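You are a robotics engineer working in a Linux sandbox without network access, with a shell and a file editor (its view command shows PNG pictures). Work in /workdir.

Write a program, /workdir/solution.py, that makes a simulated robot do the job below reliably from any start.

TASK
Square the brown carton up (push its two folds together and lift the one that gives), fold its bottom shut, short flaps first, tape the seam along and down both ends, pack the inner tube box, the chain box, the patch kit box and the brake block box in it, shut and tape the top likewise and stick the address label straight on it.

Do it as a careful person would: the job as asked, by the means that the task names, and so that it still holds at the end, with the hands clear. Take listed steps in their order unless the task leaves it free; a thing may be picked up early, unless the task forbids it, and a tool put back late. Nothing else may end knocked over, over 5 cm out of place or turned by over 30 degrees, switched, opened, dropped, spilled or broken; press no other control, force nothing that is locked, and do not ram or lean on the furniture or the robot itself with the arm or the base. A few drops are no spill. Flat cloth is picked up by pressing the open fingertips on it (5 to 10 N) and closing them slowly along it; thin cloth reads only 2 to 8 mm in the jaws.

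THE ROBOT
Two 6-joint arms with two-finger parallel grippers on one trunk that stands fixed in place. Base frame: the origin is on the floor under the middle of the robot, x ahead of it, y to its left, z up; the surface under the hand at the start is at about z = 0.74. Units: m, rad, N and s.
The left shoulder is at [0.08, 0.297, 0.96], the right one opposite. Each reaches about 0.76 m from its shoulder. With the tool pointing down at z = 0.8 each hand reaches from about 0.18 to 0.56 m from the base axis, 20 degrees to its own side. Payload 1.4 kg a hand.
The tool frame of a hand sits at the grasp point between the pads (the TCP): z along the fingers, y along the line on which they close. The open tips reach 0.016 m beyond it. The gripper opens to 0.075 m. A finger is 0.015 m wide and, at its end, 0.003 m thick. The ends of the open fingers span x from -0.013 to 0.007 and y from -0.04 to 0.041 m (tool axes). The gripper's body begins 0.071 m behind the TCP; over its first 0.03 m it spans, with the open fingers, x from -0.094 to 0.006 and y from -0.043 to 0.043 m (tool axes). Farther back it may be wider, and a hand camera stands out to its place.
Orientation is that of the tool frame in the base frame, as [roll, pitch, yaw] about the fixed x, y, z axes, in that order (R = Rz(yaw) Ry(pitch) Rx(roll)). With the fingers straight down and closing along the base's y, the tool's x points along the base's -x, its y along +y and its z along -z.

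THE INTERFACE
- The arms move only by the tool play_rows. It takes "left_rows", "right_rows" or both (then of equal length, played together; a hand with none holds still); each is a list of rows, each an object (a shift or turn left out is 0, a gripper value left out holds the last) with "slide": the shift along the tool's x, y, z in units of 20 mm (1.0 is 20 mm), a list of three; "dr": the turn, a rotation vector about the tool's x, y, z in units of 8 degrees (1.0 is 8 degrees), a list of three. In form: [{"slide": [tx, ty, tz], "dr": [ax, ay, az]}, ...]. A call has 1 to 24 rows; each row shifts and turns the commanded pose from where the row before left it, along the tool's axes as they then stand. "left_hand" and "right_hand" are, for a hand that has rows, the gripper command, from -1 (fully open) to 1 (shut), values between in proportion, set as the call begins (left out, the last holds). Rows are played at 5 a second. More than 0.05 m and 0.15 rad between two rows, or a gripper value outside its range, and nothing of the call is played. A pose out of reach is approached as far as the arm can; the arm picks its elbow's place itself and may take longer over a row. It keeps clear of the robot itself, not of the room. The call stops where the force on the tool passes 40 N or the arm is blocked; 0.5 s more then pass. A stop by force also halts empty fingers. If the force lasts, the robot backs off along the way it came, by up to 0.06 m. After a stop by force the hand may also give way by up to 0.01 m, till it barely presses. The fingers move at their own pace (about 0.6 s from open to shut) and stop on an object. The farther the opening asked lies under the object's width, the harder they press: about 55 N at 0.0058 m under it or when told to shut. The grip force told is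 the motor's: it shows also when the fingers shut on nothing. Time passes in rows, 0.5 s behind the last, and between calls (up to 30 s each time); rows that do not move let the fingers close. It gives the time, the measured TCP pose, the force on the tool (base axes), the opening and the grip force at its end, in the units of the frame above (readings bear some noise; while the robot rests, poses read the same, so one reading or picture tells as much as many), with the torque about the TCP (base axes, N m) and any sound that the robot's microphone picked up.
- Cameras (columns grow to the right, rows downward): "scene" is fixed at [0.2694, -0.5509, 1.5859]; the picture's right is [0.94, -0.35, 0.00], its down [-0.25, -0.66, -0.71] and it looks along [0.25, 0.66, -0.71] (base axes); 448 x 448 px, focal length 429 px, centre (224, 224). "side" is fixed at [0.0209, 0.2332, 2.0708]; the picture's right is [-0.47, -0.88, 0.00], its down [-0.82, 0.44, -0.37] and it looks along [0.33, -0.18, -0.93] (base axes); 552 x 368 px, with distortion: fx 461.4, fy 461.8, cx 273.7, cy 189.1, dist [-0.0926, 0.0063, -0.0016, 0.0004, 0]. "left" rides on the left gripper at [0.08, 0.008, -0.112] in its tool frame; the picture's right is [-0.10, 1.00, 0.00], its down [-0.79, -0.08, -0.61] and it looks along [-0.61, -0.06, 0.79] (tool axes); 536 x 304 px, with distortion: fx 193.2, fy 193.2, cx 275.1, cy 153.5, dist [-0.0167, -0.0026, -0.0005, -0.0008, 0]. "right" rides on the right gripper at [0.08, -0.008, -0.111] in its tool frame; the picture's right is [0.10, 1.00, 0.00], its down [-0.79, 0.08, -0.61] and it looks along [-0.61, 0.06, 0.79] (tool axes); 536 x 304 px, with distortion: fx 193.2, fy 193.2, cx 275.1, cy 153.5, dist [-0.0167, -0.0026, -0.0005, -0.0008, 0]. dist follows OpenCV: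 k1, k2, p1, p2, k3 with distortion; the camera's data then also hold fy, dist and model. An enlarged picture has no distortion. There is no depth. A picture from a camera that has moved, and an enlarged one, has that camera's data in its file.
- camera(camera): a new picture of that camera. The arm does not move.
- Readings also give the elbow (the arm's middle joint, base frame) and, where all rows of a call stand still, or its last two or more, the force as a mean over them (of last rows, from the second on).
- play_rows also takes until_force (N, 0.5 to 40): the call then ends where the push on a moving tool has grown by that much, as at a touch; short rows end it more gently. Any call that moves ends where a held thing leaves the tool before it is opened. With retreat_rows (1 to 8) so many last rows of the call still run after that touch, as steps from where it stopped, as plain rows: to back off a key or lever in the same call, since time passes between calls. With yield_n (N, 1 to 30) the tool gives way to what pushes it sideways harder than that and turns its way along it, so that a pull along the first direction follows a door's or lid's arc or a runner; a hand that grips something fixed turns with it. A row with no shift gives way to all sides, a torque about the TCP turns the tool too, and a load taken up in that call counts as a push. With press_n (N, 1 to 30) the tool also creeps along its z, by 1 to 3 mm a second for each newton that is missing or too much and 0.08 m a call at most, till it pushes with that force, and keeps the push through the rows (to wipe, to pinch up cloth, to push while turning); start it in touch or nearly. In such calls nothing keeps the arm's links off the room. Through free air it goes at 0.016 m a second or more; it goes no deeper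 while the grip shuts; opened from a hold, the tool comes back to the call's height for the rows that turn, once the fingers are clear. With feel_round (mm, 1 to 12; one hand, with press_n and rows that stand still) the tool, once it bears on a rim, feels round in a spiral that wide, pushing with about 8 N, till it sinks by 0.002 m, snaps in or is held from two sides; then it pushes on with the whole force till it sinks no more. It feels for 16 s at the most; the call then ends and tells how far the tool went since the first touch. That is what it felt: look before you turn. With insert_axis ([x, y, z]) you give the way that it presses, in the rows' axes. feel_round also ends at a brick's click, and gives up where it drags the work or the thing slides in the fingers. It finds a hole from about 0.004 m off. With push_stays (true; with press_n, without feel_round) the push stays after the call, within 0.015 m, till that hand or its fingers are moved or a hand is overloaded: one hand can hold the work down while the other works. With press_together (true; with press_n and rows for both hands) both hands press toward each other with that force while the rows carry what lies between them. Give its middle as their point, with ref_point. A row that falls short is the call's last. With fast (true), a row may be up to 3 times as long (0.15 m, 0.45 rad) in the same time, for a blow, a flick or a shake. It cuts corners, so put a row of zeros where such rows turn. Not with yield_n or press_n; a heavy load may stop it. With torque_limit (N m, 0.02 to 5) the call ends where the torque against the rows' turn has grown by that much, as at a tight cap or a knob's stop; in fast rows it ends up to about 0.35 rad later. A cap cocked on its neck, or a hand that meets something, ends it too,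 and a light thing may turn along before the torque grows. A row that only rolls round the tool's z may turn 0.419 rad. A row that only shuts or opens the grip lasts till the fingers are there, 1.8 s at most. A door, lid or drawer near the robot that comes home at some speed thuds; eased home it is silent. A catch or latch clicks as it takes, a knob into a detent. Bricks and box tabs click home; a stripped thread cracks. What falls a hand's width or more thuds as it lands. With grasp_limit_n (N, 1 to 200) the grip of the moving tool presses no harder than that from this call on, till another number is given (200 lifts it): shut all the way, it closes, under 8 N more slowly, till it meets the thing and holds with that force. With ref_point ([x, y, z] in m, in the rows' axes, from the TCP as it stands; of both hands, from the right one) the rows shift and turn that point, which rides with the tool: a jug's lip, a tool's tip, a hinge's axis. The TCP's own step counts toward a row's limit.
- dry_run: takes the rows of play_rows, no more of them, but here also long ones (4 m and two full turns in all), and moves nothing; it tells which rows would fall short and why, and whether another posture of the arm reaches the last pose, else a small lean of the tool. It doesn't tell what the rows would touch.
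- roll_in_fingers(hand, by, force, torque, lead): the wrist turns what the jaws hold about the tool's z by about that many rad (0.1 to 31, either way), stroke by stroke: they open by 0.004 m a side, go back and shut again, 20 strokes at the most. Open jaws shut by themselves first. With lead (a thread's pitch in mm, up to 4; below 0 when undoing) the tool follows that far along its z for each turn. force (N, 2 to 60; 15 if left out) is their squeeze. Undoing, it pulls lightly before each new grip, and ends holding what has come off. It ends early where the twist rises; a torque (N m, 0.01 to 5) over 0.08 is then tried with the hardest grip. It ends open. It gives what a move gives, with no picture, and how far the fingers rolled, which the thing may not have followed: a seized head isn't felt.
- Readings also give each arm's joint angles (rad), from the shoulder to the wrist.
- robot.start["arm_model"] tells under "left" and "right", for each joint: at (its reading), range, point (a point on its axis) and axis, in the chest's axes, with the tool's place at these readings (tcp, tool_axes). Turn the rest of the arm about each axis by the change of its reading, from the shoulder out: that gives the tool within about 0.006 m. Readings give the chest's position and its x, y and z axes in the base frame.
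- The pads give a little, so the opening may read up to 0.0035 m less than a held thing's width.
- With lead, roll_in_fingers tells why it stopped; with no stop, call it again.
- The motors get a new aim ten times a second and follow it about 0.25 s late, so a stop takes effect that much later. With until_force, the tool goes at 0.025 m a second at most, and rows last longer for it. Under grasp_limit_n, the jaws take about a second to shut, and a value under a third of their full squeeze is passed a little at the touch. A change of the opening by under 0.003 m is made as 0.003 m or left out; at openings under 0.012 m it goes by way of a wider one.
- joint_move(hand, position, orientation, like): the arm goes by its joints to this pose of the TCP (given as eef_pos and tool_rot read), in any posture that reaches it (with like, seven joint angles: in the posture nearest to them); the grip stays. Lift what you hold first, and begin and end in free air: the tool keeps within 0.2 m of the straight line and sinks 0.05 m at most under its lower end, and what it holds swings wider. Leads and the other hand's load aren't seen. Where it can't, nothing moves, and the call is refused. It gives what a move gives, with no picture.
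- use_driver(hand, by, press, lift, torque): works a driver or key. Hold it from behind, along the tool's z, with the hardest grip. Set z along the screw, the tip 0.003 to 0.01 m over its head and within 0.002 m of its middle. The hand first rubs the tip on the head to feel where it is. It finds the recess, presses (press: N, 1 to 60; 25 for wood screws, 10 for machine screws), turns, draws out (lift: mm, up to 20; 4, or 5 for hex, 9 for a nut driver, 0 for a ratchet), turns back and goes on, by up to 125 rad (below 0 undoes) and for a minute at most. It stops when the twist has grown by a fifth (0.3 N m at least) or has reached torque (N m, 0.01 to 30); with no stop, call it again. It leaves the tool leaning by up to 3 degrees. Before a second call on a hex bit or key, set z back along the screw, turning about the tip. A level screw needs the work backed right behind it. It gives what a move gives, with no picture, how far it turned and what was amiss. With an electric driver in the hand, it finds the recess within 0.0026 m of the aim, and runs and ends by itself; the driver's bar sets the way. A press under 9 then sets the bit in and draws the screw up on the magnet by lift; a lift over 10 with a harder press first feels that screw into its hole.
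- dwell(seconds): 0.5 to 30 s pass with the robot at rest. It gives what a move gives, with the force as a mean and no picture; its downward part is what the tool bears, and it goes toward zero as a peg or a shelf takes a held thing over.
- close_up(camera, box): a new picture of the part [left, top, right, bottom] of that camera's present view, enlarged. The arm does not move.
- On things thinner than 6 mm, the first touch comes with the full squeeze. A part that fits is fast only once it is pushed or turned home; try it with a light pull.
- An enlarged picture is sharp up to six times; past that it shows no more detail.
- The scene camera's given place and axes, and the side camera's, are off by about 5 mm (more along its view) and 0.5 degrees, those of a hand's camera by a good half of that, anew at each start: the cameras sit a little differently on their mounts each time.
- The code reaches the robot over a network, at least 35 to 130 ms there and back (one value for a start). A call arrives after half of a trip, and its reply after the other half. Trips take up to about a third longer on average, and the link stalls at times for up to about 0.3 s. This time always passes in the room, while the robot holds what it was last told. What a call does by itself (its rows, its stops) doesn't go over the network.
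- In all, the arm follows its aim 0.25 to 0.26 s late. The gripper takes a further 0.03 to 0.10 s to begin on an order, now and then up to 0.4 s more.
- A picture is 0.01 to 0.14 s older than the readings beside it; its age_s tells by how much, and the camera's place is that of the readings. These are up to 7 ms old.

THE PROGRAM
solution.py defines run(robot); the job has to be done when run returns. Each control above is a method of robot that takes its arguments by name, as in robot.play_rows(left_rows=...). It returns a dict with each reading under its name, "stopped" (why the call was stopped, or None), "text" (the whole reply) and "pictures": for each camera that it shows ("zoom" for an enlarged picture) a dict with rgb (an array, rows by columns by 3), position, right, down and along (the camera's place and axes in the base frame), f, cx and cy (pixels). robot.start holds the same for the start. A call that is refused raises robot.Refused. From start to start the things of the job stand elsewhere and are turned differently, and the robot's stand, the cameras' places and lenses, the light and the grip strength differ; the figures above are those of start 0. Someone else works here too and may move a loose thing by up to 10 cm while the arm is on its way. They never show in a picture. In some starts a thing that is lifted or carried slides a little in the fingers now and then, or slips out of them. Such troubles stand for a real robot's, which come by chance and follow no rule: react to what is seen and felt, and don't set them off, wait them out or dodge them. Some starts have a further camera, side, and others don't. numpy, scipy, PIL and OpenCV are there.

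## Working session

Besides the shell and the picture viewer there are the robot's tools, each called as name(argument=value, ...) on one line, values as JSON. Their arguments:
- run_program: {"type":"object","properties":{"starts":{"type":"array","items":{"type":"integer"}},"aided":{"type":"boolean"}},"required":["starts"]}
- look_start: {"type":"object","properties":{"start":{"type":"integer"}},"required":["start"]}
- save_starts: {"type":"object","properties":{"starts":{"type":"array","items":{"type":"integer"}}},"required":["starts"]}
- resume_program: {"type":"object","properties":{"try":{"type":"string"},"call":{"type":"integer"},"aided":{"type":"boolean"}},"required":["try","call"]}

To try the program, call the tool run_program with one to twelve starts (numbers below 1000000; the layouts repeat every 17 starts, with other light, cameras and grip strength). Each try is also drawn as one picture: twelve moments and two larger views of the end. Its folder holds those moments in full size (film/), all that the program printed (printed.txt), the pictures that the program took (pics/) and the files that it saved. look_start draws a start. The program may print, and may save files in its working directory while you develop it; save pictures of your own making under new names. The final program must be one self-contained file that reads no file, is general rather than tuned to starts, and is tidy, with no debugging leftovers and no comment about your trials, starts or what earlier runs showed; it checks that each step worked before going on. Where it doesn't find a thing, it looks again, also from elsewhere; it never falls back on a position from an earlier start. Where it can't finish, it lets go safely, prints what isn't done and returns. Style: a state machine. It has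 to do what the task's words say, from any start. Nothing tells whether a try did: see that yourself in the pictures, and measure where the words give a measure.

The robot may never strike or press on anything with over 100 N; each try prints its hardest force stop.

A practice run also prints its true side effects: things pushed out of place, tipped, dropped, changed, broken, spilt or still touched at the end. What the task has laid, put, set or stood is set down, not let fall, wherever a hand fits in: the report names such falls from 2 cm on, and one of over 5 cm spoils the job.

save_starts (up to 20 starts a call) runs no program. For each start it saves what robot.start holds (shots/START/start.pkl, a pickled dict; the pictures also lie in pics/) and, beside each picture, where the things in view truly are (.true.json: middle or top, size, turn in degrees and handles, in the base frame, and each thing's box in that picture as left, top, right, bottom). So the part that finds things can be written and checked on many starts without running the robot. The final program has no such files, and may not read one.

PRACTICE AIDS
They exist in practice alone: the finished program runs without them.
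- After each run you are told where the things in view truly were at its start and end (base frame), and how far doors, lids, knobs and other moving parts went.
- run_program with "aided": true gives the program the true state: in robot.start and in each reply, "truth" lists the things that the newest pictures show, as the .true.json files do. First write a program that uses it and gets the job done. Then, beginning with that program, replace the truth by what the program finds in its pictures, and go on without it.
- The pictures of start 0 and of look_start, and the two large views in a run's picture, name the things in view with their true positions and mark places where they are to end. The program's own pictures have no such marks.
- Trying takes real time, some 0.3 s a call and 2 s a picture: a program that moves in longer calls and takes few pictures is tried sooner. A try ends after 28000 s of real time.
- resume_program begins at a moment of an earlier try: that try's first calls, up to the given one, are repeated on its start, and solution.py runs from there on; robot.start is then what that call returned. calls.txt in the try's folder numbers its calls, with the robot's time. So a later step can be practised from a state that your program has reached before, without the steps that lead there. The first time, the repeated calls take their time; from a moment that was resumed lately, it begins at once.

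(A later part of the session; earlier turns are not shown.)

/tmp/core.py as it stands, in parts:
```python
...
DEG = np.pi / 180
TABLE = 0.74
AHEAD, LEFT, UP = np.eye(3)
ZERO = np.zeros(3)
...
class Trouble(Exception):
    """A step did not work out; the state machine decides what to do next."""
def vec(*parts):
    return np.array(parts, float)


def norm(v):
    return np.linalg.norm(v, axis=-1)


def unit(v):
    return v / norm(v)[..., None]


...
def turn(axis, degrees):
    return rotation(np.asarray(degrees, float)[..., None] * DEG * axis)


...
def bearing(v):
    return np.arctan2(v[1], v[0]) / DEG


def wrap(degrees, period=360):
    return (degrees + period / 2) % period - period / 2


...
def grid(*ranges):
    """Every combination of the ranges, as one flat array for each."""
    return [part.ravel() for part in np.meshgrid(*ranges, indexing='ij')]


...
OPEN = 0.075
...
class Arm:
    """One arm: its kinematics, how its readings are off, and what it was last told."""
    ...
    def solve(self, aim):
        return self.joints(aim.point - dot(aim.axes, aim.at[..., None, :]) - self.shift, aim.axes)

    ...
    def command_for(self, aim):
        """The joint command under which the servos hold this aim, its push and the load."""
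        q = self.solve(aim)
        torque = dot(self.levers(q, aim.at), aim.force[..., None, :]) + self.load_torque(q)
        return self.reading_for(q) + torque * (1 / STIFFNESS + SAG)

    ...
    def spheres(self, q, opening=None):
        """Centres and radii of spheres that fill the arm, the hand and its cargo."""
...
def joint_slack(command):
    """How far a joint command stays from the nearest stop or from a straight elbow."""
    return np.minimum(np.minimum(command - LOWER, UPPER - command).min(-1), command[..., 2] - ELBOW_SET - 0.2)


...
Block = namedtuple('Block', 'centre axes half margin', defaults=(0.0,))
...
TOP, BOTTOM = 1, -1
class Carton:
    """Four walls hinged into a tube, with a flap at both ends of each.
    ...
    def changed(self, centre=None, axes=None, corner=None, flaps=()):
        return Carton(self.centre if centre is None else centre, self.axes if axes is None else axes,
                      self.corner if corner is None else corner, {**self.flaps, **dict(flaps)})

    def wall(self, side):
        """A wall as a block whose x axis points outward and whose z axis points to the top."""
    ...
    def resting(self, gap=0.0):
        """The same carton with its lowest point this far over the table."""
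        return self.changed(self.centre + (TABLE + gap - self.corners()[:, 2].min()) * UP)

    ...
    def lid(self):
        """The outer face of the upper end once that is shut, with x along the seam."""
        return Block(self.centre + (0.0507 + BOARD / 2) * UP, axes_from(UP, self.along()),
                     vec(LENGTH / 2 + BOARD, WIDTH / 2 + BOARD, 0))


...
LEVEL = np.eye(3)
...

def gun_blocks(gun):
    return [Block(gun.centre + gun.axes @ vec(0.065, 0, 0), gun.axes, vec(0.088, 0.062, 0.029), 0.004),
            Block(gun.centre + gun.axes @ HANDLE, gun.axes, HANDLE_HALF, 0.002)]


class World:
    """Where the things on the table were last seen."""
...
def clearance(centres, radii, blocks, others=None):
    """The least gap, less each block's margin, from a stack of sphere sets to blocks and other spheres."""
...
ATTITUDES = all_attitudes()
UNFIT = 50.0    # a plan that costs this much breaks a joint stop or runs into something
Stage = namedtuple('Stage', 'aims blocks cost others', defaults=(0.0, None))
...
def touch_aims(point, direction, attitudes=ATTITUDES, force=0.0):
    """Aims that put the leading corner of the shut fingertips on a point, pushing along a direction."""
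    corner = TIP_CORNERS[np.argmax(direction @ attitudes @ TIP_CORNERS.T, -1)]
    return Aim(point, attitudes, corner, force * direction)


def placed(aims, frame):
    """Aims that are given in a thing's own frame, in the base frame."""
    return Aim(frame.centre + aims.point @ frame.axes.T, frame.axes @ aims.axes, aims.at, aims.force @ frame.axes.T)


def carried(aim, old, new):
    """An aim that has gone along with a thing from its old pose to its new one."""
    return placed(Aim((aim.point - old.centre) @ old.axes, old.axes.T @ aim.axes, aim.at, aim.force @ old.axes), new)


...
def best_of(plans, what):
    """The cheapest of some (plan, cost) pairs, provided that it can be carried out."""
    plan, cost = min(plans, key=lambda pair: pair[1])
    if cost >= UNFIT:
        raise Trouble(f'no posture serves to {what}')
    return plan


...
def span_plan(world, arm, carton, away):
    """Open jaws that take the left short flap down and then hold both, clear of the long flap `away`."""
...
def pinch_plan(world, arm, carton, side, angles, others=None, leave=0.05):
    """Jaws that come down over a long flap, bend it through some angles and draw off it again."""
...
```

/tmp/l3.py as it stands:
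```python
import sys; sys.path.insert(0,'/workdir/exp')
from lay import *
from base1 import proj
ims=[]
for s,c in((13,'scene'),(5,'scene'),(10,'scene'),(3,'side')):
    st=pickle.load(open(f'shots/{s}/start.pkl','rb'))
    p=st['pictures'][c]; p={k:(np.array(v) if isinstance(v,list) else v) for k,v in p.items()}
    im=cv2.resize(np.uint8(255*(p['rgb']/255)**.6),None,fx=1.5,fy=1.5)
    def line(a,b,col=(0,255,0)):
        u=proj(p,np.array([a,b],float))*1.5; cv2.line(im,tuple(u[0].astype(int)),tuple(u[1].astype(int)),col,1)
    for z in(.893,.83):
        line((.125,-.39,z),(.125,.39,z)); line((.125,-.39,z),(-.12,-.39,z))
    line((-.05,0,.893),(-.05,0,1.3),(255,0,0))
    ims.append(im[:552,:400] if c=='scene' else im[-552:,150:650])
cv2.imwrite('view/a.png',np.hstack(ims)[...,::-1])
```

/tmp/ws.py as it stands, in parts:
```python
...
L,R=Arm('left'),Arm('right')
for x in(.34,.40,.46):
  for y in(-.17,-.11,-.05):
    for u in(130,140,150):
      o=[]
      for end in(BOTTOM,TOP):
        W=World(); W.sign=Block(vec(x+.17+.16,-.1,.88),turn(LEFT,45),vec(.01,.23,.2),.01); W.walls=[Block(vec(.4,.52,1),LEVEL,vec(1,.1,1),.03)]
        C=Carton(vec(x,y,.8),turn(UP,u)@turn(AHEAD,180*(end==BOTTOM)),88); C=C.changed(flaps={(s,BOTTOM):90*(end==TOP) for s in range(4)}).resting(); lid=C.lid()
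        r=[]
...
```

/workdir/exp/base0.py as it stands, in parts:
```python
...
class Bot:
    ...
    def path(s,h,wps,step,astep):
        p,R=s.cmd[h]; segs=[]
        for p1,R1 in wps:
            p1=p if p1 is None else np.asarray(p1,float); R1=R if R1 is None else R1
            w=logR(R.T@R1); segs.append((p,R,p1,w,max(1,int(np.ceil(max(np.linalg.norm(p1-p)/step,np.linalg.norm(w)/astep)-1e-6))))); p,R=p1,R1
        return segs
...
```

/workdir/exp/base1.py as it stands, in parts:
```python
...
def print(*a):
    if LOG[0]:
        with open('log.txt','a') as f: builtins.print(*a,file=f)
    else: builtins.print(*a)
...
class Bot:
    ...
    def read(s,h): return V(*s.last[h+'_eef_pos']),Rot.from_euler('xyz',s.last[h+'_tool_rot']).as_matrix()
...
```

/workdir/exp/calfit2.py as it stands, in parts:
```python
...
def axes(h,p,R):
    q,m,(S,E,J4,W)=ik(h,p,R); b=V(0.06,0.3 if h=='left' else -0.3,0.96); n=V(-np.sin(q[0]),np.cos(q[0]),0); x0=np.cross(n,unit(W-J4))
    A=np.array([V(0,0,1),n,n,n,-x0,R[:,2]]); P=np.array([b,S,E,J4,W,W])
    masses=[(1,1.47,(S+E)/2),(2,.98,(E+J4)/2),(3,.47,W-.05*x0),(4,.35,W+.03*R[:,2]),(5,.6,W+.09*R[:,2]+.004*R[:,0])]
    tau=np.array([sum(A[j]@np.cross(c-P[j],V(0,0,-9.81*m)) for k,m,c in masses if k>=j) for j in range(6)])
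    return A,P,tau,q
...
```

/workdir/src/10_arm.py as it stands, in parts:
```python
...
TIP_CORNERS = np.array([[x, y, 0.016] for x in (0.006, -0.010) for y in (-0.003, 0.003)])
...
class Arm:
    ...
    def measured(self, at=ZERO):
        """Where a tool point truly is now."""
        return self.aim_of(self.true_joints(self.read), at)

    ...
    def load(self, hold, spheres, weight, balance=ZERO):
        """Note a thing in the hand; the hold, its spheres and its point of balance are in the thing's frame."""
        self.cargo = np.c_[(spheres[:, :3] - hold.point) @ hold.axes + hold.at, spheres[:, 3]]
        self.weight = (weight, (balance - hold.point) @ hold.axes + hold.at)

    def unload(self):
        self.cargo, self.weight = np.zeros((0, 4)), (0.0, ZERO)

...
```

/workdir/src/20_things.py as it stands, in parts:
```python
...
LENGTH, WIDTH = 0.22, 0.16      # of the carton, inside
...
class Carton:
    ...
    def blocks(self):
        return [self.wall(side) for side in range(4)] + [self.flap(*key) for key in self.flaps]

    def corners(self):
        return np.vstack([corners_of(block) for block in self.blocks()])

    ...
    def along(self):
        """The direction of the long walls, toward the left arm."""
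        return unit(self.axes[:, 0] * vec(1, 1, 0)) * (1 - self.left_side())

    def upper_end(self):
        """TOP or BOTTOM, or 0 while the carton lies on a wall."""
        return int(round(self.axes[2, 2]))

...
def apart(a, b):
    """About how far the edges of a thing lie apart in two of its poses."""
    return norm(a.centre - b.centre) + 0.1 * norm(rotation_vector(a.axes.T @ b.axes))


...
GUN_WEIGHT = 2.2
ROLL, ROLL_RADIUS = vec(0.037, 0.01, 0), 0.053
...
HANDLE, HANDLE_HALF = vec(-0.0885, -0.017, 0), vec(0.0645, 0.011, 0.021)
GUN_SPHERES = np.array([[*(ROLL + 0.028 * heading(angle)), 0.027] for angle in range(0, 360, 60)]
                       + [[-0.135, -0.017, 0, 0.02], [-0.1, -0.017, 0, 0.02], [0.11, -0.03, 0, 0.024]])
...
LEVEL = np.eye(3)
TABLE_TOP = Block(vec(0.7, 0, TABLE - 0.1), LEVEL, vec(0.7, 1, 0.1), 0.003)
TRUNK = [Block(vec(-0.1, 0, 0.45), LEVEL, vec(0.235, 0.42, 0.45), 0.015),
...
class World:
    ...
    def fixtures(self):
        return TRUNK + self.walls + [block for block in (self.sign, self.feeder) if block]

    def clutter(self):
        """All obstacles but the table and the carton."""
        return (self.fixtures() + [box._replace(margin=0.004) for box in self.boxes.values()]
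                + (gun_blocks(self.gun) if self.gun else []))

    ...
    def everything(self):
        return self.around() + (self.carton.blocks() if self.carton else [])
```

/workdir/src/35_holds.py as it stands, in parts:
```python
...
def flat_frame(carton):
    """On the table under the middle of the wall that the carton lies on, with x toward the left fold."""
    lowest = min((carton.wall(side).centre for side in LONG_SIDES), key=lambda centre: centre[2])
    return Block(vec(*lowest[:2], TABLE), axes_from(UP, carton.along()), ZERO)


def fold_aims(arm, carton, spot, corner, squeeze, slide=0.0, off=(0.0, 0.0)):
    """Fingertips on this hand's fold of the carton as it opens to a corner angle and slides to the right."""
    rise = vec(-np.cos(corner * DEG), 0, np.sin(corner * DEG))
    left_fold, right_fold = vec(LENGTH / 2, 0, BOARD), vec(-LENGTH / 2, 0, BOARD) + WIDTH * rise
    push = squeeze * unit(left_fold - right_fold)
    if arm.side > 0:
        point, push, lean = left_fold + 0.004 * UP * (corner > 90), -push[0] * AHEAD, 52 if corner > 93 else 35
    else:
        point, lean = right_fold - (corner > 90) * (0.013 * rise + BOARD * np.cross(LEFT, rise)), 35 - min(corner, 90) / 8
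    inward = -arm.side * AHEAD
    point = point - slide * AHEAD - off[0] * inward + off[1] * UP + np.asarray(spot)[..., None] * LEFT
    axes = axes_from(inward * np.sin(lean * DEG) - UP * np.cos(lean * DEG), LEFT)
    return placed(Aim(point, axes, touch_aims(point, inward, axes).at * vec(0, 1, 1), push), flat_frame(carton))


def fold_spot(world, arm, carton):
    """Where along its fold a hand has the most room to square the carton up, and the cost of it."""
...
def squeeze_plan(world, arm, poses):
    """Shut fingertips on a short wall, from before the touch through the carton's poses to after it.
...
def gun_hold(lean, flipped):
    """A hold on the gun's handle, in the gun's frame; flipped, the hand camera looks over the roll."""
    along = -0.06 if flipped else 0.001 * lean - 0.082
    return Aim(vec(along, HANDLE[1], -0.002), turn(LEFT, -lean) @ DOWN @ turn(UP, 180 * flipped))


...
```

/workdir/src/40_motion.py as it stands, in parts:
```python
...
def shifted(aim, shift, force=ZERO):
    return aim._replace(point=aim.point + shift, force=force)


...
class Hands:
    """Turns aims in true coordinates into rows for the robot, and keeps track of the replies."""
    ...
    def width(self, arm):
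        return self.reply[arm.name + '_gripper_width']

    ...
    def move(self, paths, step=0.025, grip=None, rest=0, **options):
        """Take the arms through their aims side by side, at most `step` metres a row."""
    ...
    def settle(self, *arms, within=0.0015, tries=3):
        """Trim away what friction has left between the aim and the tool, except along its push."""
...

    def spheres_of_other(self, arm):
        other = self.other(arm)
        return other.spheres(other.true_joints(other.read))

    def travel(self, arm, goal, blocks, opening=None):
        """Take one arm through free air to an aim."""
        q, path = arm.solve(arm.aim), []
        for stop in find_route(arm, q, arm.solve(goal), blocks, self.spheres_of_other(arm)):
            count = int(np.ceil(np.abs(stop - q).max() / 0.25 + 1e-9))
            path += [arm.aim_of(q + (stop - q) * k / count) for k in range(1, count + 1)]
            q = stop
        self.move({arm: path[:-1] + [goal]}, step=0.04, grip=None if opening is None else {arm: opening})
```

View /workdir/view/a.png

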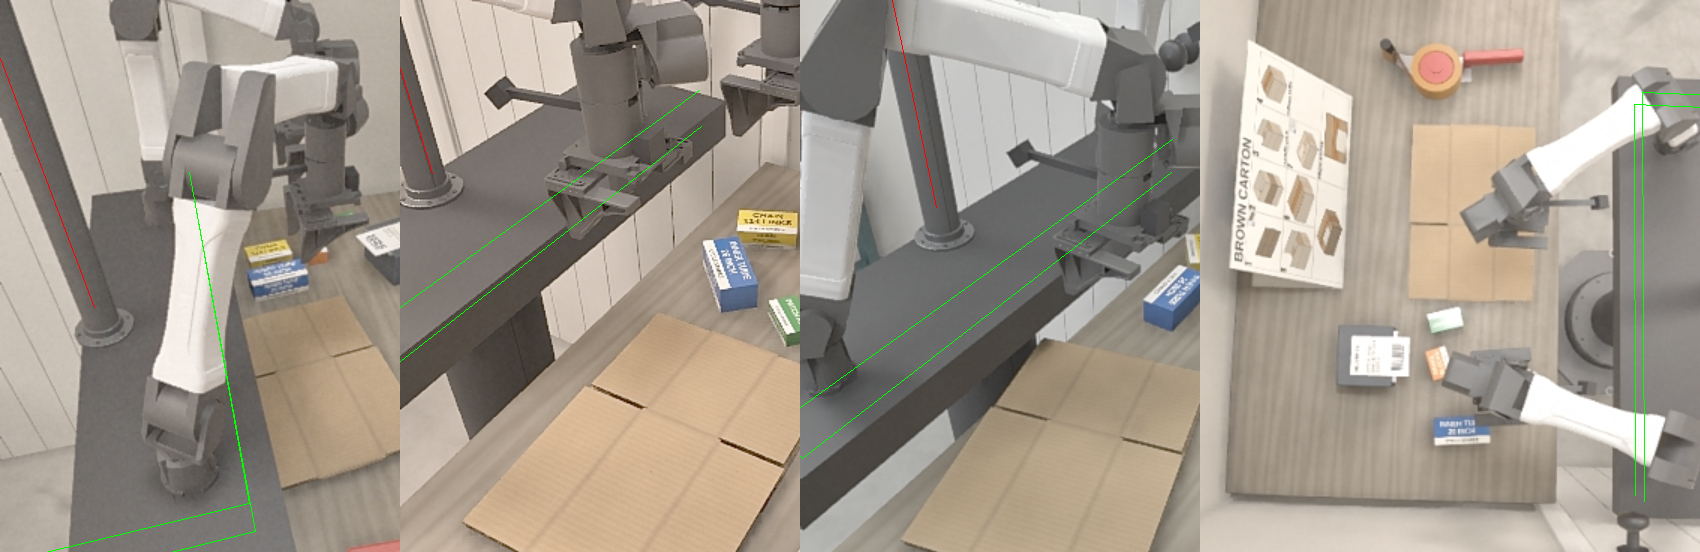

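```bash
cd /workdir && sed -i 's/for z in(.893,.83)/for z in(.85,.79)/; s/\.125,/.16,/g; s/\.39,/.40,/g; s/(-.05,0,.893)/(-.05,0,.85)/; s/np.hstack(ims)/cv2.resize(np.hstack(ims),None,fx=.7,fy=.7,interpolation=cv2.INTER_AREA)/' /tmp/l3.py && python3 /tmp/l3.py
```

```text
(no output)
```

View /workdir/view/a.png

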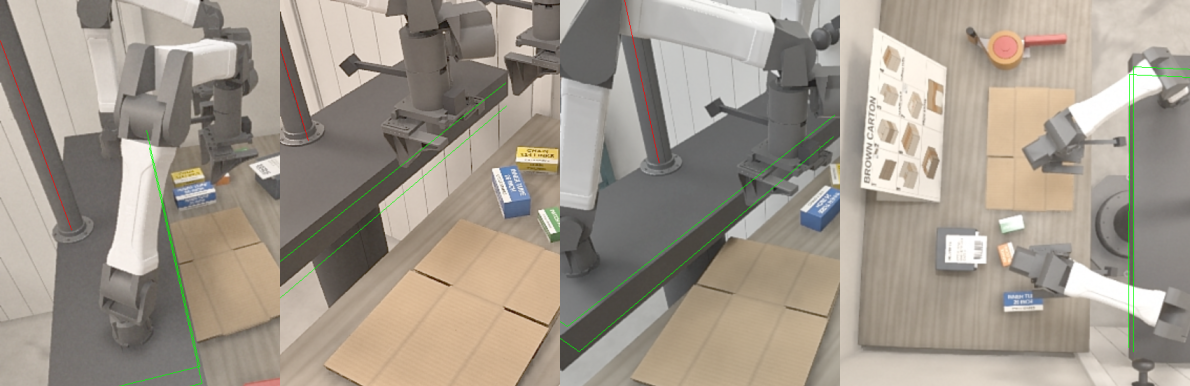

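```bash
cd /workdir && python3 - <<'EOF'
s=open('src/20_things.py').read()
a=s.index('TRUNK = '); b=s.index('def gun_blocks')
s=s[:a]+'''TRUNK = [Block(vec(0.02, 0, 0.825), LEVEL, vec(0.137, 0.45, 0.027), 0.015),
         Block(vec(-0.05, 0, 1.2), LEVEL, vec(0.027, 0.027, 0.5), 0.02)]


'''+s[b:]
open('src/20_things.py','w').write(s)
s=open('/tmp/ws.py').read()
s=s.replace("for u in(130,140,150):","for u in(75,90,105):").replace("for x in(.34,.40,.46)","for x in(.33,.38,.43)").replace("(-.17,-.11,-.05)","(-.13,-.07,-.01)")
s=s.replace("; lid=C.lid()","; lid=C.changed(axes=turn(UP,45-(u-90)/3)@C.axes).lid()").replace("x+.17+.16","max(x+.14,.5)+.14")
open('/tmp/ws.py','w').write(s)
EOF
cat src/*.py > /tmp/core.py; export OMP_NUM_THREADS=1 OPENBLAS_NUM_THREADS=1; time python3 /tmp/ws.py
```

```text
0.33 | -0.13 | 75 | L  3  far span  0 R  4 pinR  1 pinL  2 seam  0 tape(-10)  0 br  2 | L  3 near span  1 R 55 pinR  2 pinL  1 seam  0 tape(  5) 63 br  1
0.33 | -0.13 | 90 | L  3  far span  0 R  5 pinR  2 pinL  1 seam  0 tape(-10)  1 br  1 | L  4  far span  0 R  5 pinR  1 pinL 60 seam  0 tape(  5) 75 br  1
0.33 | -0.13 | 105 | L  3  far span 73 R  5 pinR100 pinL 60 seam  0 tape(  5) 64 br  1 | L  4  far span  0 R  5 pinR  1 pinL 60 seam  0 tape(  5) 71 br  1
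0.33 | -0.07 | 75 | L  4 near span  1 R  6 pinR  2 pinL  1 seam  0 tape( 20)  1 br  3 | L  3 near span  1 R 55 pinR  1 pinL  1 seam  0 tape( 20)  1 br  3
0.33 | -0.07 | 90 | L  4  far span  0 R  5 pinR  1 pinL 61 seam  0 tape(-10) 68 br  2 | L  4 near span  1 R  9 pinR  2 pinL  3 seam  0 tape(  5) 78 br  1
0.33 | -0.07 | 105 | L  4  far span  0 R  5 pinR 93 pinL 62 seam  0 tape(-10) 68 br  1 | L  4  far span  0 R  5 pinR  1 pinL 62 seam  0 tape(  5) 84 br  1
0.33 | -0.01 | 75 | L  4 near span  1 R  6 pinR  1 pinL  1 seam  0 tape(-10)  1 br 90 | L  3 near span  1 R 55 pinR  2 pinL  1 seam  0 tape(  5)  0 br 90
0.33 | -0.01 | 90 | L  4 near span  1 R  6 pinR  2 pinL  1 seam  0 tape(-10) 71 br  5 | L  4 near span  1 R  9 pinR  1 pinL  2 seam  0 tape( 20) 76 br  5
0.33 | -0.01 | 105 | L  4  far span  0 R  4 pinR  2 pinL 63 seam  0 tape(-10) 73 br  1 | L  4  far span  0 R  5 pinR  1 pinL 63 seam  0 tape(  5) 83 br  1
0.38 | -0.13 | 75 | L  3  far span  0 R  4 pinR  1 pinL 61 seam  1 tape(  5)  0 br  4 | L  3  far span  0 R  5 pinR  1 pinL 64 seam  0 tape( 20)  0 br  3
0.38 | -0.13 | 90 | L  3  far span  1 R  5 pinR 69 pinL  1 seam  0 tape(  5)  0 br  2 | L  3  far span  0 R  5 pinR  1 pinL 60 seam  0 tape( 20)  0 br  1
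0.38 | -0.13 | 105 | L  3  far span 75 R  4 pinR113 pinL  1 seam  2 tape(  5)  0 br  1 | L  3  far span  0 R  5 pinR 85 pinL 60 seam  0 tape(  5)  1 br  1
0.38 | -0.07 | 75 | L  4 near span  1 R  6 pinR  2 pinL  1 seam  1 tape(  5)  0 br109 | L  3 near span  1 R  7 pinR  1 pinL  1 seam  0 tape(  5)  0 br  2
0.38 | -0.07 | 90 | L  3  far span  0 R  5 pinR  1 pinL  1 seam  0 tape(  5)  0 br  2 | L  3  far span  0 R  5 pinR  1 pinL 61 seam  0 tape( 20)  0 br  1
0.38 | -0.07 | 105 | L  3  far span  0 R  5 pinR107 pinL 60 seam  0 tape(  5)  0 br  1 | L  3  far span  0 R  5 pinR  2 pinL 60 seam  0 tape(  5)  0 br  1
0.38 | -0.01 | 75 | L  4 near span  1 R  6 pinR  1 pinL 61 seam  1 tape(-10)  0 br110 | L  3 near span  1 R  6 pinR  2 pinL  1 seam  0 tape(-10) 61 br  4
0.38 | -0.01 | 90 | L  3 near span  1 R  5 pinR  3 pinL  1 seam  0 tape(  5)  0 br  4 | L  4  far span  0 R  5 pinR  1 pinL  3 seam  0 tape( 20)  0 br  4
0.38 | -0.01 | 105 | L  4  far span  0 R  5 pinR 94 pinL 62 seam  0 tape(  5)  0 br  1 | L  3  far span  0 R  5 pinR  1 pinL 61 seam  0 tape(  5)  0 br  1
0.43 | -0.13 | 75 | L  4  far span  1 R  4 pinR  1 pinL 63 seam  1 tape(  5)  0 br111 | L  3  far span  0 R  4 pinR  1 pinL 64 seam  0 tape(  5)  0 br  4
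0.43 | -0.13 | 90 | L  3  far span 62 R  5 pinR 90 pinL  1 seam  0 tape(  5)  0 br  3 | L  3  far span  0 R  5 pinR  1 pinL 61 seam  0 tape( 20)  0 br  2
0.43 | -0.13 | 105 | L  3  far span108 R  3 pinR121 pinL  1 seam 76 tape(  5)  0 br  2 | L  3  far span 62 R  5 pinR102 pinL 60 seam  0 tape( 20)  0 br  2
0.43 | -0.07 | 75 | L  4  far span  0 R  5 pinR  1 pinL 91 seam  1 tape(  5)  0 br113 | L  3 near span  1 R  6 pinR  2 pinL 62 seam  0 tape(  5)  0 br 87
0.43 | -0.07 | 90 | L  3  far span  0 R  5 pinR  2 pinL  2 seam  0 tape(  5)  0 br  5 | L  3  far span  0 R  5 pinR  1 pinL 61 seam  0 tape(  5)  0 br  2
0.43 | -0.07 | 105 | L  3  far span  1 R  5 pinR120 pinL  1 seam  2 tape(  5)  0 br  2 | L  3  far span  0 R  5 pinR107 pinL 60 seam  0 tape( 20)  0 br  1
0.43 | -0.01 | 75 | L  4 near span  1 R  7 pinR  1 pinL 90 seam  2 tape(-10)  0 br114 | L  3 near span  1 R  6 pinR  1 pinL 63 seam  0 tape(  5)  0 br 89
0.43 | -0.01 | 90 | L  3  far span  0 R  5 pinR  1 pinL  2 seam  0 tape(-10)  0 br 88 | L  3 near span  1 R  9 pinR  3 pinL  1 seam  0 tape(  5)  0 br  3
0.43 | -0.01 | 105 | L  3  far span  0 R  5 pinR118 pinL  1 seam  0 tape(  5)  0 br  2 | L  3  far span  0 R  5 pinR 99 pinL 61 seam  0 tape(  5)  0 br  1
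real	0m59.112s
user	0m51.542s
sys	0m7.550s
```

```bash
cd /workdir && cat > exp/why.py <<'EOF'
_choose=choose; WHY=[]
def choose(arm,stages,opening=None,rigid=False):
    aims,cost=_choose(arm,stages,opening,rigid); o=[]
    if cost>=UNFIT:
        for i,(s,a) in enumerate(zip(stages,aims)):
            q=arm.solve(a); c=arm.command_for(a); sp=arm.spheres(q,opening)
            if joint_slack(c)<.03: o.append('%d:joints%s'%(i,(c/DEG).round().astype(int)))
            for k,b in list(enumerate(s.blocks))+[('arm',None)]:
                g=clearance(sp[0][:,None],sp[1][:,None],[b] if b else [],None if b else s.others)
                if g.min()<0: o.append('%d:%s sph%d/%d %.0fmm'%(i,b.centre.round(2) if b else k,g.argmin(),len(g),1e3*g.min()))
        WHY.append('%s %.0f of %d: %s'%(arm.name,cost,len(stages),'; '.join(o[:6])))
    return aims,cost
EOF
cat src/*.py exp/why.py > /tmp/core.py; cat > /tmp/w2.py <<'EOF'
import sys,time; sys.path.insert(0,'/tmp')
from core import *
L,R=Arm('left'),Arm('right')
for x,y,u in((.33,-.07,90),(.33,-.13,100),(.38,-.13,80),(.38,-.13,90),(.43,-.13,85),(.43,-.07,80)):
    for end in(BOTTOM,TOP):
        W=World(); W.sign=Block(vec(max(x+.14,.5)+.14,-.1,.88),turn(LEFT,45),vec(.01,.23,.2),.01); W.walls=[Block(vec(.4,.52,1),LEVEL,vec(1,.1,1),.03)]
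        C=Carton(vec(x,y,.8),turn(UP,u)@turn(AHEAD,180*(end==BOTTOM)),88); C=C.changed(flaps={(s,BOTTOM):90*(end==TOP) for s in range(4)}).resting()
        for away in(1,3):
            WHY.clear(); K,ck=span_plan(W,L,C,away); oth=L.spheres(L.solve(K[-1]),OPEN)
            C2=C.changed(flaps={(0,end):90,(2,end):90}); P,cp=pinch_plan(W,R,C2,away,(0,30,55,67),oth,0); C3=C2.changed(flaps={(away,end):67}); oth=R.spheres(R.solve(P[-1]),.022)
            cq=pinch_plan(W,L,C3,4-away,(0,30,68,38),oth)[1]
            print(x,y,u,end,'far' if C.wall(away).axes[0,0]>0 else 'near',WHY)
EOF
python3 /tmp/w2.py
```

```text
0.33 -0.07 90 -1 far ['left 61 of 6: 0:[0.4  0.52 1.  ] sph43/45 -7mm']
0.33 -0.07 90 -1 near ['right 98 of 6: 2:arm sph17/45 -28mm; 3:arm sph6/45 -30mm; 4:[ 0.33 -0.18  0.87] sph26/45 -7mm; 4:[ 0.41 -0.07  0.96] sph22/45 -6mm; 4:[ 0.33 -0.14  0.92] sph26/45 -8mm; 4:arm sph3/45 -30mm', 'left 60 of 6: 3:[ 0.29 -0.07  0.94] sph15/45 -3mm']
0.33 -0.07 90 1 near []
0.33 -0.07 90 1 far ['left 61 of 6: 3:[ 0.37 -0.07  0.86] sph4/45 -5mm']
0.33 -0.13 100 -1 far ['right 89 of 6: 2:arm sph35/45 -12mm; 3:arm sph13/45 -12mm; 4:[ 0.35 -0.24  0.87] sph20/45 -5mm; 4:[ 0.34 -0.2   0.92] sph20/45 -8mm; 4:[ 0.25 -0.14  0.96] sph31/45 -10mm; 4:arm sph13/45 -11mm', 'left 60 of 6: 3:[ 0.37 -0.13  0.94] sph4/45 -3mm']
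0.33 -0.13 100 -1 near ['left 63 of 5: 4:[ 0.28 -0.14  0.95] sph8/45 -11mm', 'right 136 of 6: 0:[ 0.25 -0.14  0.96] sph33/45 -27mm; 0:[ 0.25 -0.14  0.96] sph10/45 -49mm; 0:arm sph8/45 -48mm; 1:[ 0.34 -0.2   0.92] sph23/45 -20mm; 1:[ 0.25 -0.14  0.96] sph34/45 -35mm; 1:[ 0.25 -0.14  0.96] sph34/45 -35mm', 'left 60 of 6: 3:[ 0.29 -0.13  0.94] sph15/45 -3mm']
0.33 -0.13 100 1 near ['right 121 of 6: 0:[ 0.25 -0.15  0.88] sph33/45 -5mm; 0:[ 0.25 -0.15  0.88] sph10/45 -38mm; 0:arm sph20/45 -35mm; 1:[ 0.25 -0.15  0.88] sph34/45 -35mm; 1:[ 0.34 -0.2   0.84] sph23/45 -2mm; 1:[ 0.25 -0.15  0.88] sph34/45 -35mm', 'left 61 of 6: 3:[ 0.29 -0.14  0.86] sph17/45 -4mm']
0.33 -0.13 100 1 far ['left 60 of 6: 3:[ 0.37 -0.12  0.86] sph4/45 -3mm']
0.38 -0.13 80 -1 far []
0.38 -0.13 80 -1 near ['left 63 of 5: 4:[ 0.33 -0.12  0.95] sph8/45 -11mm', 'right 117 of 6: 0:[ 0.3  -0.11  0.96] sph7/45 -24mm; 0:arm sph0/45 -12mm; 1:[ 0.36 -0.24  0.87] sph10/45 -11mm; 1:[ 0.37 -0.2   0.92] sph10/45 -11mm; 1:arm sph0/45 -15mm; 2:[ 0.36 -0.24  0.87] sph10/45 -13mm']
0.38 -0.13 80 1 near ['left 61 of 5: 4:[ 0.33 -0.12  0.87] sph8/45 -2mm']
0.38 -0.13 80 1 far ['left 61 of 6: 3:[ 0.42 -0.13  0.86] sph4/45 -3mm']
0.38 -0.13 90 -1 far ['right 69 of 6: 4:[ 0.38 -0.24  0.87] sph17/45 -3mm; 4:[ 0.38 -0.2   0.92] sph17/45 -2mm; 5:[ 0.38 -0.24  0.87] sph17/45 -3mm; 5:[ 0.38 -0.2   0.92] sph17/45 -2mm']
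0.38 -0.13 90 -1 near ['left 63 of 5: 4:[ 0.33 -0.13  0.95] sph8/45 -11mm', 'right 129 of 6: 0:[ 0.3  -0.13  0.96] sph35/45 -21mm; 0:[ 0.3  -0.13  0.96] sph35/45 -26mm; 0:arm sph16/45 -49mm; 1:[ 0.38 -0.24  0.87] sph35/45 -10mm; 1:[ 0.3  -0.13  0.87] sph35/45 -21mm; 1:[ 0.38 -0.2   0.92] sph35/45 -15mm', 'left 60 of 6: 3:[ 0.34 -0.13  0.94] sph15/45 -3mm']
0.38 -0.13 90 1 near ['left 61 of 5: 4:[ 0.33 -0.13  0.87] sph8/45 -2mm', 'right 118 of 6: 0:[ 0.3  -0.13  0.88] sph33/45 -7mm; 0:[ 0.3  -0.13  0.88] sph10/45 -39mm; 0:arm sph0/45 -13mm; 1:[ 0.38 -0.24  0.79] sph23/45 -8mm; 1:[ 0.3  -0.13  0.88] sph33/45 -14mm; 1:[ 0.38 -0.2   0.84] sph10/45 -13mm', 'left 60 of 6: 3:[ 0.34 -0.13  0.86] sph15/45 -3mm']
0.38 -0.13 90 1 far ['left 60 of 6: 3:[ 0.42 -0.13  0.86] sph4/45 -4mm']
0.43 -0.13 85 -1 far ['right 69 of 6: 4:[ 0.42 -0.24  0.87] sph17/45 -2mm; 4:[ 0.43 -0.2   0.92] sph19/45 -1mm; 5:[ 0.42 -0.24  0.87] sph17/45 -2mm; 5:[ 0.43 -0.2   0.92] sph19/45 -1mm']
0.43 -0.13 85 -1 near ['left 63 of 5: 4:[ 0.38 -0.12  0.95] sph8/45 -11mm', 'right 124 of 6: 0:arm sph18/45 -43mm; 1:[ 0.35 -0.12  0.96] sph28/45 -3mm; 1:[ 0.35 -0.12  0.96] sph28/45 -3mm; 1:arm sph16/45 -29mm; 2:[ 0.37 -0.12  0.96] sph28/45 -3mm; 2:[ 0.37 -0.12  0.96] sph28/45 -3mm']
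0.43 -0.13 85 1 near ['left 63 of 5: 4:[ 0.38 -0.13  0.87] sph8/45 -8mm', 'right 119 of 6: 0:[ 0.35 -0.13  0.88] sph33/45 -7mm; 0:[ 0.35 -0.13  0.88] sph10/45 -39mm; 0:arm sph0/45 -14mm; 1:[ 0.42 -0.24  0.79] sph23/45 -8mm; 1:[ 0.35 -0.13  0.88] sph33/45 -14mm; 1:[ 0.42 -0.2   0.84] sph10/45 -13mm']
0.43 -0.13 85 1 far ['left 61 of 6: 3:[ 0.47 -0.13  0.86] sph4/45 -3mm']
0.43 -0.07 80 -1 far ['left 64 of 6: 3:[0.45 0.04 0.87] sph27/45 -7mm; 3:[0.44 0.   0.92] sph8/45 -10mm; 3:[ 0.47 -0.08  0.94] sph9/45 -15mm']
0.43 -0.07 80 -1 near ['left 63 of 5: 4:[ 0.38 -0.06  0.95] sph19/45 -8mm']
0.43 -0.07 80 1 near []
0.43 -0.07 80 1 far ['left 65 of 6: 3:[0.45 0.04 0.79] sph27/45 -5mm; 3:[ 0.44 -0.    0.84] sph8/45 -8mm; 3:[ 0.47 -0.07  0.86] sph9/45 -18mm']
```

```bash
cd /workdir && grep -h "bent\|left out" runs/06[34]_start14/log.txt | cut -c1-130; cat > src/60_steps.py <<'EOF'
# ---------------------------------------------------------------- the job

class Job:
    """The state machine. Each state is a method that does one step, checks it, and gives the next state."""

    def __init__(self, robot):
        self.hands = Hands(robot)
        self.left, self.right = self.hands.arms
        self.world = World()
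        self.eyes = Eyes(self.hands, self.world)
        self.gun_home = None        # where the gun lay, for as long as it is away from there
        self.taped = set()
        self.packed = {}            # the boxes in the carton, in its frame
        self.labelled = False
        self.tape_heading = None

    # ---- shared moves

    def approach(self, thing, plan, find, opening):
        """Bring hands to the first of their planned aims; give the rest, fitted to a last look at the thing."""
        for _ in range(4):
            paths = plan(thing)
            for arm, path in paths.items():
                self.hands.travel(arm, path[0], self.world.everything(), opening)
            self.hands.settle(*paths)
            before, thing = thing, find(*paths)
            if apart(before, thing) < 0.012:
                return [[carried(aim, before, thing) for aim in path] for path in paths.values()]
        raise Trouble('the thing does not stay where it was seen')

    def stand_back(self, *arms):
        """Take hands out of the way, to where their cameras have the carton in view."""
        for arm in arms:
            self.eyes.view(arm, self.world.carton.centre, vec(0.3, -0.7 * arm.side, -0.75), 0.36)

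    # ---- the gun

    def take_gun(self, plan):
        """Grip the gun by the hold that the plan gives for it, and give that hold."""
        def path(gun):
            aim = placed(plan(gun), gun)
            return {self.right: [shifted(aim, 0.07 * UP), aim]}

        way, = self.approach(self.world.gun, path, self.eyes.find_gun, 0.055)
        self.hands.move({self.right: way}, step=0.015)
        self.hands.settle(self.right)
        if not 0.017 < self.hands.grip(self.right, 0) < 0.027:
            raise Trouble('the jaws missed the handle of the gun')
        hold = carried(self.right.measured(), self.world.gun, ORIGIN)
        self.right.load(hold, GUN_SPHERES, GUN_WEIGHT, ROLL)
        self.world.gun = None
        return hold

    def put_gun(self, hold, goal):
        aim = placed(hold, goal)
        self.hands.move({self.right: [shifted(aim, 0.025 * UP), shifted(aim, 0.008 * UP)]}, step=0.015)
        self.right.unload()
        self.hands.move({self.right: aim}, step=0.006)
        self.hands.grip(self.right, 0.055)
        self.hands.move({self.right: shifted(aim, 0.08 * UP)})
        self.world.gun = goal
        self.eyes.find_gun(self.right)

    def move_gun(self, goal_for):
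        """Lift the gun a little and lay it down nearby."""
        def plan(gun):
            holds = [gun_hold(lean, False) for lean in (0, 10, 20, 30)]
            stages = [[Stage(placed(hold, pose), [TABLE_TOP] + self.world.fixtures()) for pose in (gun, goal_for(gun))]
                      for hold in holds]
            self.gun_home = self.gun_home if self.taped else gun
            return best_of([(hold, choose(self.right, run, 0.055, rigid=True)[1]) for hold, run in zip(holds, stages)],
                           'move the gun')

        hold = self.take_gun(plan)
        self.hands.move({self.right: shifted(self.right.aim, 0.025 * UP)}, step=0.012)
        self.put_gun(hold, goal_for(self.gun_home))

    def lay_gun_ready(self):
        """Lay the gun clear of the carton and across the arm, so that it can be gripped the other way round."""
        def aside(gun):
            handle = gun.centre + gun.axes @ HANDLE
            handle[1] = min(handle[1], self.world.carton.corners()[:, 1].min() - 0.23)
            out = (handle - self.right.base) * vec(1, 1, 0)
            handle = handle - out + unit(out) * np.clip(norm(out), 0.36, 0.52)
            axes = turn(UP, bearing(out) + 82)
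            return gun._replace(centre=handle - axes @ HANDLE, axes=axes)

        self.move_gun(aside)
        return self.square_up

    # ---- squaring up

    def slide_flat(self):
        """Slide the flat carton, if need be, to where both hands can get at its folds."""
        world, carton = self.world, self.world.carton
        options = []
        for ahead, left, part in zip(*grid(np.arange(-0.09, 0.11, 0.03), (0.02, 0, -0.03, -0.06), (0, 0.5, 1))):
            pose = carton.changed(carton.centre + vec(ahead, left, 0),
                                  turn(UP, part * (90 - bearing(carton.along()))) @ carton.axes)
            frame = flat_frame(pose)
            tube = pose.changed(frame.centre - 0.08 * frame.axes[:, 0], corner=90).resting()
            if world.has_room_for(pose) and world.has_room_for(tube):
                cost = sum(fold_spot(world, arm, pose)[1] for arm in self.hands.arms)
                options.append((pose, cost + 15 * apart(pose, carton) + 2 * (apart(pose, carton) > 0.003)))
        goal = best_of(options or [(carton, 0)], 'reach the folds')
        if apart(goal, carton) <= 0.003:
            return

        def plan(flat):
            steep, paths = ATTITUDES[ATTITUDES[:, 2, 2] < -0.85], {}
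            for arm in self.hands.arms:
                point = flat.centre + 0.13 * arm.side * flat.along() + 0.005 * UP
                moments = [(flat, 0.03, 0), (flat, 0, 0), (flat, 0, 4), (goal, 0, 4), (goal, 0, 0), (goal, 0.05, 0)]
                paths[arm] = best_of([choose(arm, [
                    Stage(carried(touch_aims(point + above * UP, -UP, steep, force), flat, pose), world.clutter())
                    for pose, above, force in moments], 0, rigid=True)], 'slide the carton')
            return paths

        self.hands.move(dict(zip(self.hands.arms, self.approach(carton, plan, self.eyes.find_carton, 0))), step=0.012)
        self.eyes.find_carton(*self.hands.arms, expected=[goal])

    def square_up(self):
        """Push the folds together, lift the one that gives, and take it on well past square, for it springs back."""
        hands, world, arms = self.hands, self.world, self.hands.arms
        self.slide_flat()
        spots, heights = {}, {}

        def plan(flat):
            for arm in arms:
                spots[arm] = best_of([fold_spot(world, arm, flat)], 'reach the folds')
            return {arm: [fold_aims(arm, flat, spots[arm], flat.corner, 0, 0, (0.012, 0.03))] for arm in arms}

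        def on_folds(*moments, using=arms):
            aims = {arm: [fold_aims(arm, carton, spots[arm], *moment) for moment in moments] for arm in using}
            return {arm: [shifted(aim, heights.get(arm, 0) * UP, aim.force) for aim in aims[arm]] for arm in using}

        self.approach(world.carton, plan, self.eyes.find_carton, 0)
        carton = world.carton
        heights.update(hands.feel_table({arm: path[0] for arm, path in on_folds((0, 0, 0, (0.012, 0))).items()}))
        felt, corner = dict(heights), carton.corner
        for left, right in FOLD_SEARCH:
            if corner > 7:
                break
            heights.update({self.left: felt[self.left] + left, self.right: felt[self.right] + right})
            hands.move(on_folds((corner, 0, 0, (0.006, 0.001)), (corner, 0, 0, (0.002, 0))), step=0.006)
            hands.settle(*arms, within=0.0007, tries=4)
            hands.move(on_folds((corner, 3), (corner, 19)), step=0.006)
            hands.move(on_folds((14, 19)), step=0.004)
            corner = self.eyes.find_carton(*arms, expected=[opened(carton, 14), tilted(carton, 5)]).corner
            if corner <= 7:
                hands.move(on_folds((2, 19), (2, 0), (2, 0, 0, (0.008, 0.001))), step=0.008)
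                carton = self.eyes.find_carton(*arms, expected=[carton])
                corner = carton.corner
        if corner <= 7:
            raise Trouble('neither fold gives')
        hands.move(on_folds(*[(angle, max(3, 190 / angle)) for angle in np.linspace(max(corner, 14), 90, 9)]), step=0.008)
        hands.move(on_folds((90, 0), (91, 0), (92, 1), (92, 1, 0.08), (95, 1, 0.08), (108, 2, 0.08)), step=0.01)
        hands.move(on_folds((108, 0, 0.08, (0.02, 0.015)), (108, 0, 0.08, (0.08, 0.07)), using=[self.left]), step=0.015)
        hands.move(on_folds((90, 0, 0.08, (0.15, 0.17)), using=[self.left]))
        hands.move(on_folds(*[(angle, 0, 0.08) for angle in (120, 130, 141, 130, 120, 110, 100, 91)],
                            (91, 0, 0.08, (0.05, 0)), (91, 0, 0.08, (0.08, 0)), using=[self.right]), step=0.008)
        square = opened(carton, 84)
        if self.eyes.find_carton(*arms, expected=[square.changed(square.centre - 0.07 * carton.along())]).corner < 70:
            raise Trouble('the carton fell flat again')
        return self.stand_on_top

    # ---- turning the carton

    def carry(self, goal, tip=0):
        """Squeeze the carton between the fingertips, tip it about its long axis, and set it down at a goal."""
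        hands, world = self.hands, self.world
        poses = []

        def plan(carton):
            swing = wrap(bearing(goal.along()) - bearing(carton.along()))
            poses[:] = [carton] + [
                carton.changed(carton.centre + (goal.centre - carton.centre) * part,
                               turn(UP, swing * part) @ turn(carton.along(), tip * part) @ carton.axes).resting(0.012)
                for part in np.linspace(0, 1, 10 if tip else 4)]
            poses.append(poses[-1].resting(-0.002))
            return {arm: best_of([squeeze_plan(world, arm, poses)], 'turn the carton') for arm in hands.arms}

        paths = dict(zip(hands.arms, self.approach(world.carton, plan, self.eyes.find_carton, 0)))
        hands.move({arm: path[:3] for arm, path in paths.items()}, step=0.005)
        hands.move({arm: path[3:-3] for arm, path in paths.items()}, step=0.01)
        hands.move({arm: path[-3:] for arm, path in paths.items()}, step=0.006)
        return self.eyes.find_carton(*hands.arms, expected=[poses[-1].resting()])

    def stand_on_top(self):
        """Stand the open tube on its top flaps, at a place where both hands can shut it."""
        carton = self.world.carton
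        tip = 90 * np.sign(np.cross(carton.axes[:, 2], -UP) @ carton.along())
        standing = carton.changed(axes=turn(carton.along(), tip) @ carton.axes, corner=88).resting()
        if self.carry(self.place_to_shut(standing), tip).upper_end() != BOTTOM:
            raise Trouble('the carton did not stand up')
        return self.fold_short_flaps

    def place_to_shut(self, carton):
        return carton.changed(vec(0.385, -0.06, carton.centre[2]), turn(UP, 88 - bearing(carton.along())) @ carton.axes)

    def fold_short_flaps(self):
        return None


FOLD_SEARCH = np.array([(0, 0), (0, 1.5), (0, -1.5), (1.5, 0), (1.5, 1.5), (0, 3), (1.5, -1.5), (0, -3)]) / 1000

EOF
python3 - <<'EOF'
s=open('/workdir/src/20_things.py').read()
s=s.replace('''TABLE_TOP = ''','''ORIGIN = Block(ZERO, LEVEL, ZERO)
TABLE_TOP = ''')
s=s.rstrip()+'''

    def has_room_for(self, carton, gap=0.012):
        """Whether the carton would stand firmly on the table and clear of everything else."""
        lattice = np.stack(grid((0,), np.linspace(-1, 1, 9), np.linspace(-1, 1, 4)), -1)
        points = np.vstack([block.centre + (lattice * block.half) @ block.axes.T for block in carton.blocks()])
        return (points[:, 0].min() > self.table.centre[0] - self.table.half[0] - 0.02
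                and clearance(points, np.zeros(len(points)), self.clutter()) > gap)


'''
open('/workdir/src/20_things.py','w').write(s)
s=open('/workdir/src/35_holds.py').read()
s=s.replace('''def fold_aims(''','''def opened(carton, corner):
    """The lying carton at another corner angle, with the wall that it lies on left in place."""
    other = carton.changed(corner=corner)
    return other.changed(other.centre + flat_frame(carton).centre - flat_frame(other).centre).resting()


def tilted(carton, angle):
    """The flat carton lifted at its right fold as a whole."""
    fold = flat_frame(carton).centre + LENGTH / 2 * carton.along()
    tilt = turn(np.cross(UP, carton.along()), angle)
    return carton.changed(fold + tilt @ (carton.centre - fold), tilt @ carton.axes)


def fold_aims(''')
open('/workdir/src/35_holds.py','w').write(s)
s=open('/workdir/src/40_motion.py').read()
s=s.replace('''    def spheres_of_other(''','''    def grip(self, arm, opening, force=200):
        """Open or shut the jaws where they are, and give the width that they come to."""
        self.move({}, grip={arm: opening}, rest=3 if force == 200 else 7, grasp_limit_n=force)
        return self.width(arm)

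    def feel_table(self, aims):
        """Set shut fingertips on the table; give, for each hand, by how much its height reads too great."""
        def lowest(aim):
            return (aim.point + (TIP_CORNERS - aim.at) @ aim.axes.T)[:, 2].min() - TABLE

        aims = {arm: shifted(aim, -lowest(aim) * UP) for arm, aim in aims.items()}
        self.move({arm: [shifted(aim, 0.006 * UP), shifted(aim, -0.003 * UP, -3 * UP), shifted(aim, -0.002 * UP, -UP)]
                   for arm, aim in aims.items()}, step=0.008)
        heights = {arm: lowest(arm.measured()) for arm in aims}
        self.move({arm: shifted(aim, (heights[arm] + 0.004) * UP) for arm, aim in aims.items()})
        return heights

    def spheres_of_other(''')
s=s.replace('''        q, path = arm.solve(arm.aim), []
        for stop''','''        q, path = arm.solve(arm.aim), []
        for stop''')
open('/workdir/src/40_motion.py','w').write(s)
EOF
```

```text
#122 bent [ 0.392 -0.046  0.872] yaw 91/-0 z [ 0.01  0.   -1.  ] th 88 B0=104 B1=14 B2=104 T3=3
#123 bent [ 0.392 -0.046  0.871] yaw 91/-0 z [ 0. -0. -1.] th 88 B0=104 B1=28 B2=104 T3=4
#124 bent [ 0.392 -0.046  0.871] yaw 91/-0 z [ 0. -0. -1.] th 88 B0=104 B1=44 B2=104 T3=4
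#125 bent [ 0.394 -0.046  0.872] yaw 91/-0 z [ 0. -0. -1.] th 88 B0=104 B1=22 B2=104
#119 bent [ 0.393 -0.046  0.871] yaw 91/-0 z [-0. -0. -1.] th 88 B0=104 B1=53 B2=104 T3=3
#121 left out [ 0.394 -0.046  0.872] yaw 92/0 z [ 0.  0. -1.] th 88 B0=87 B1=65 B2=89
```

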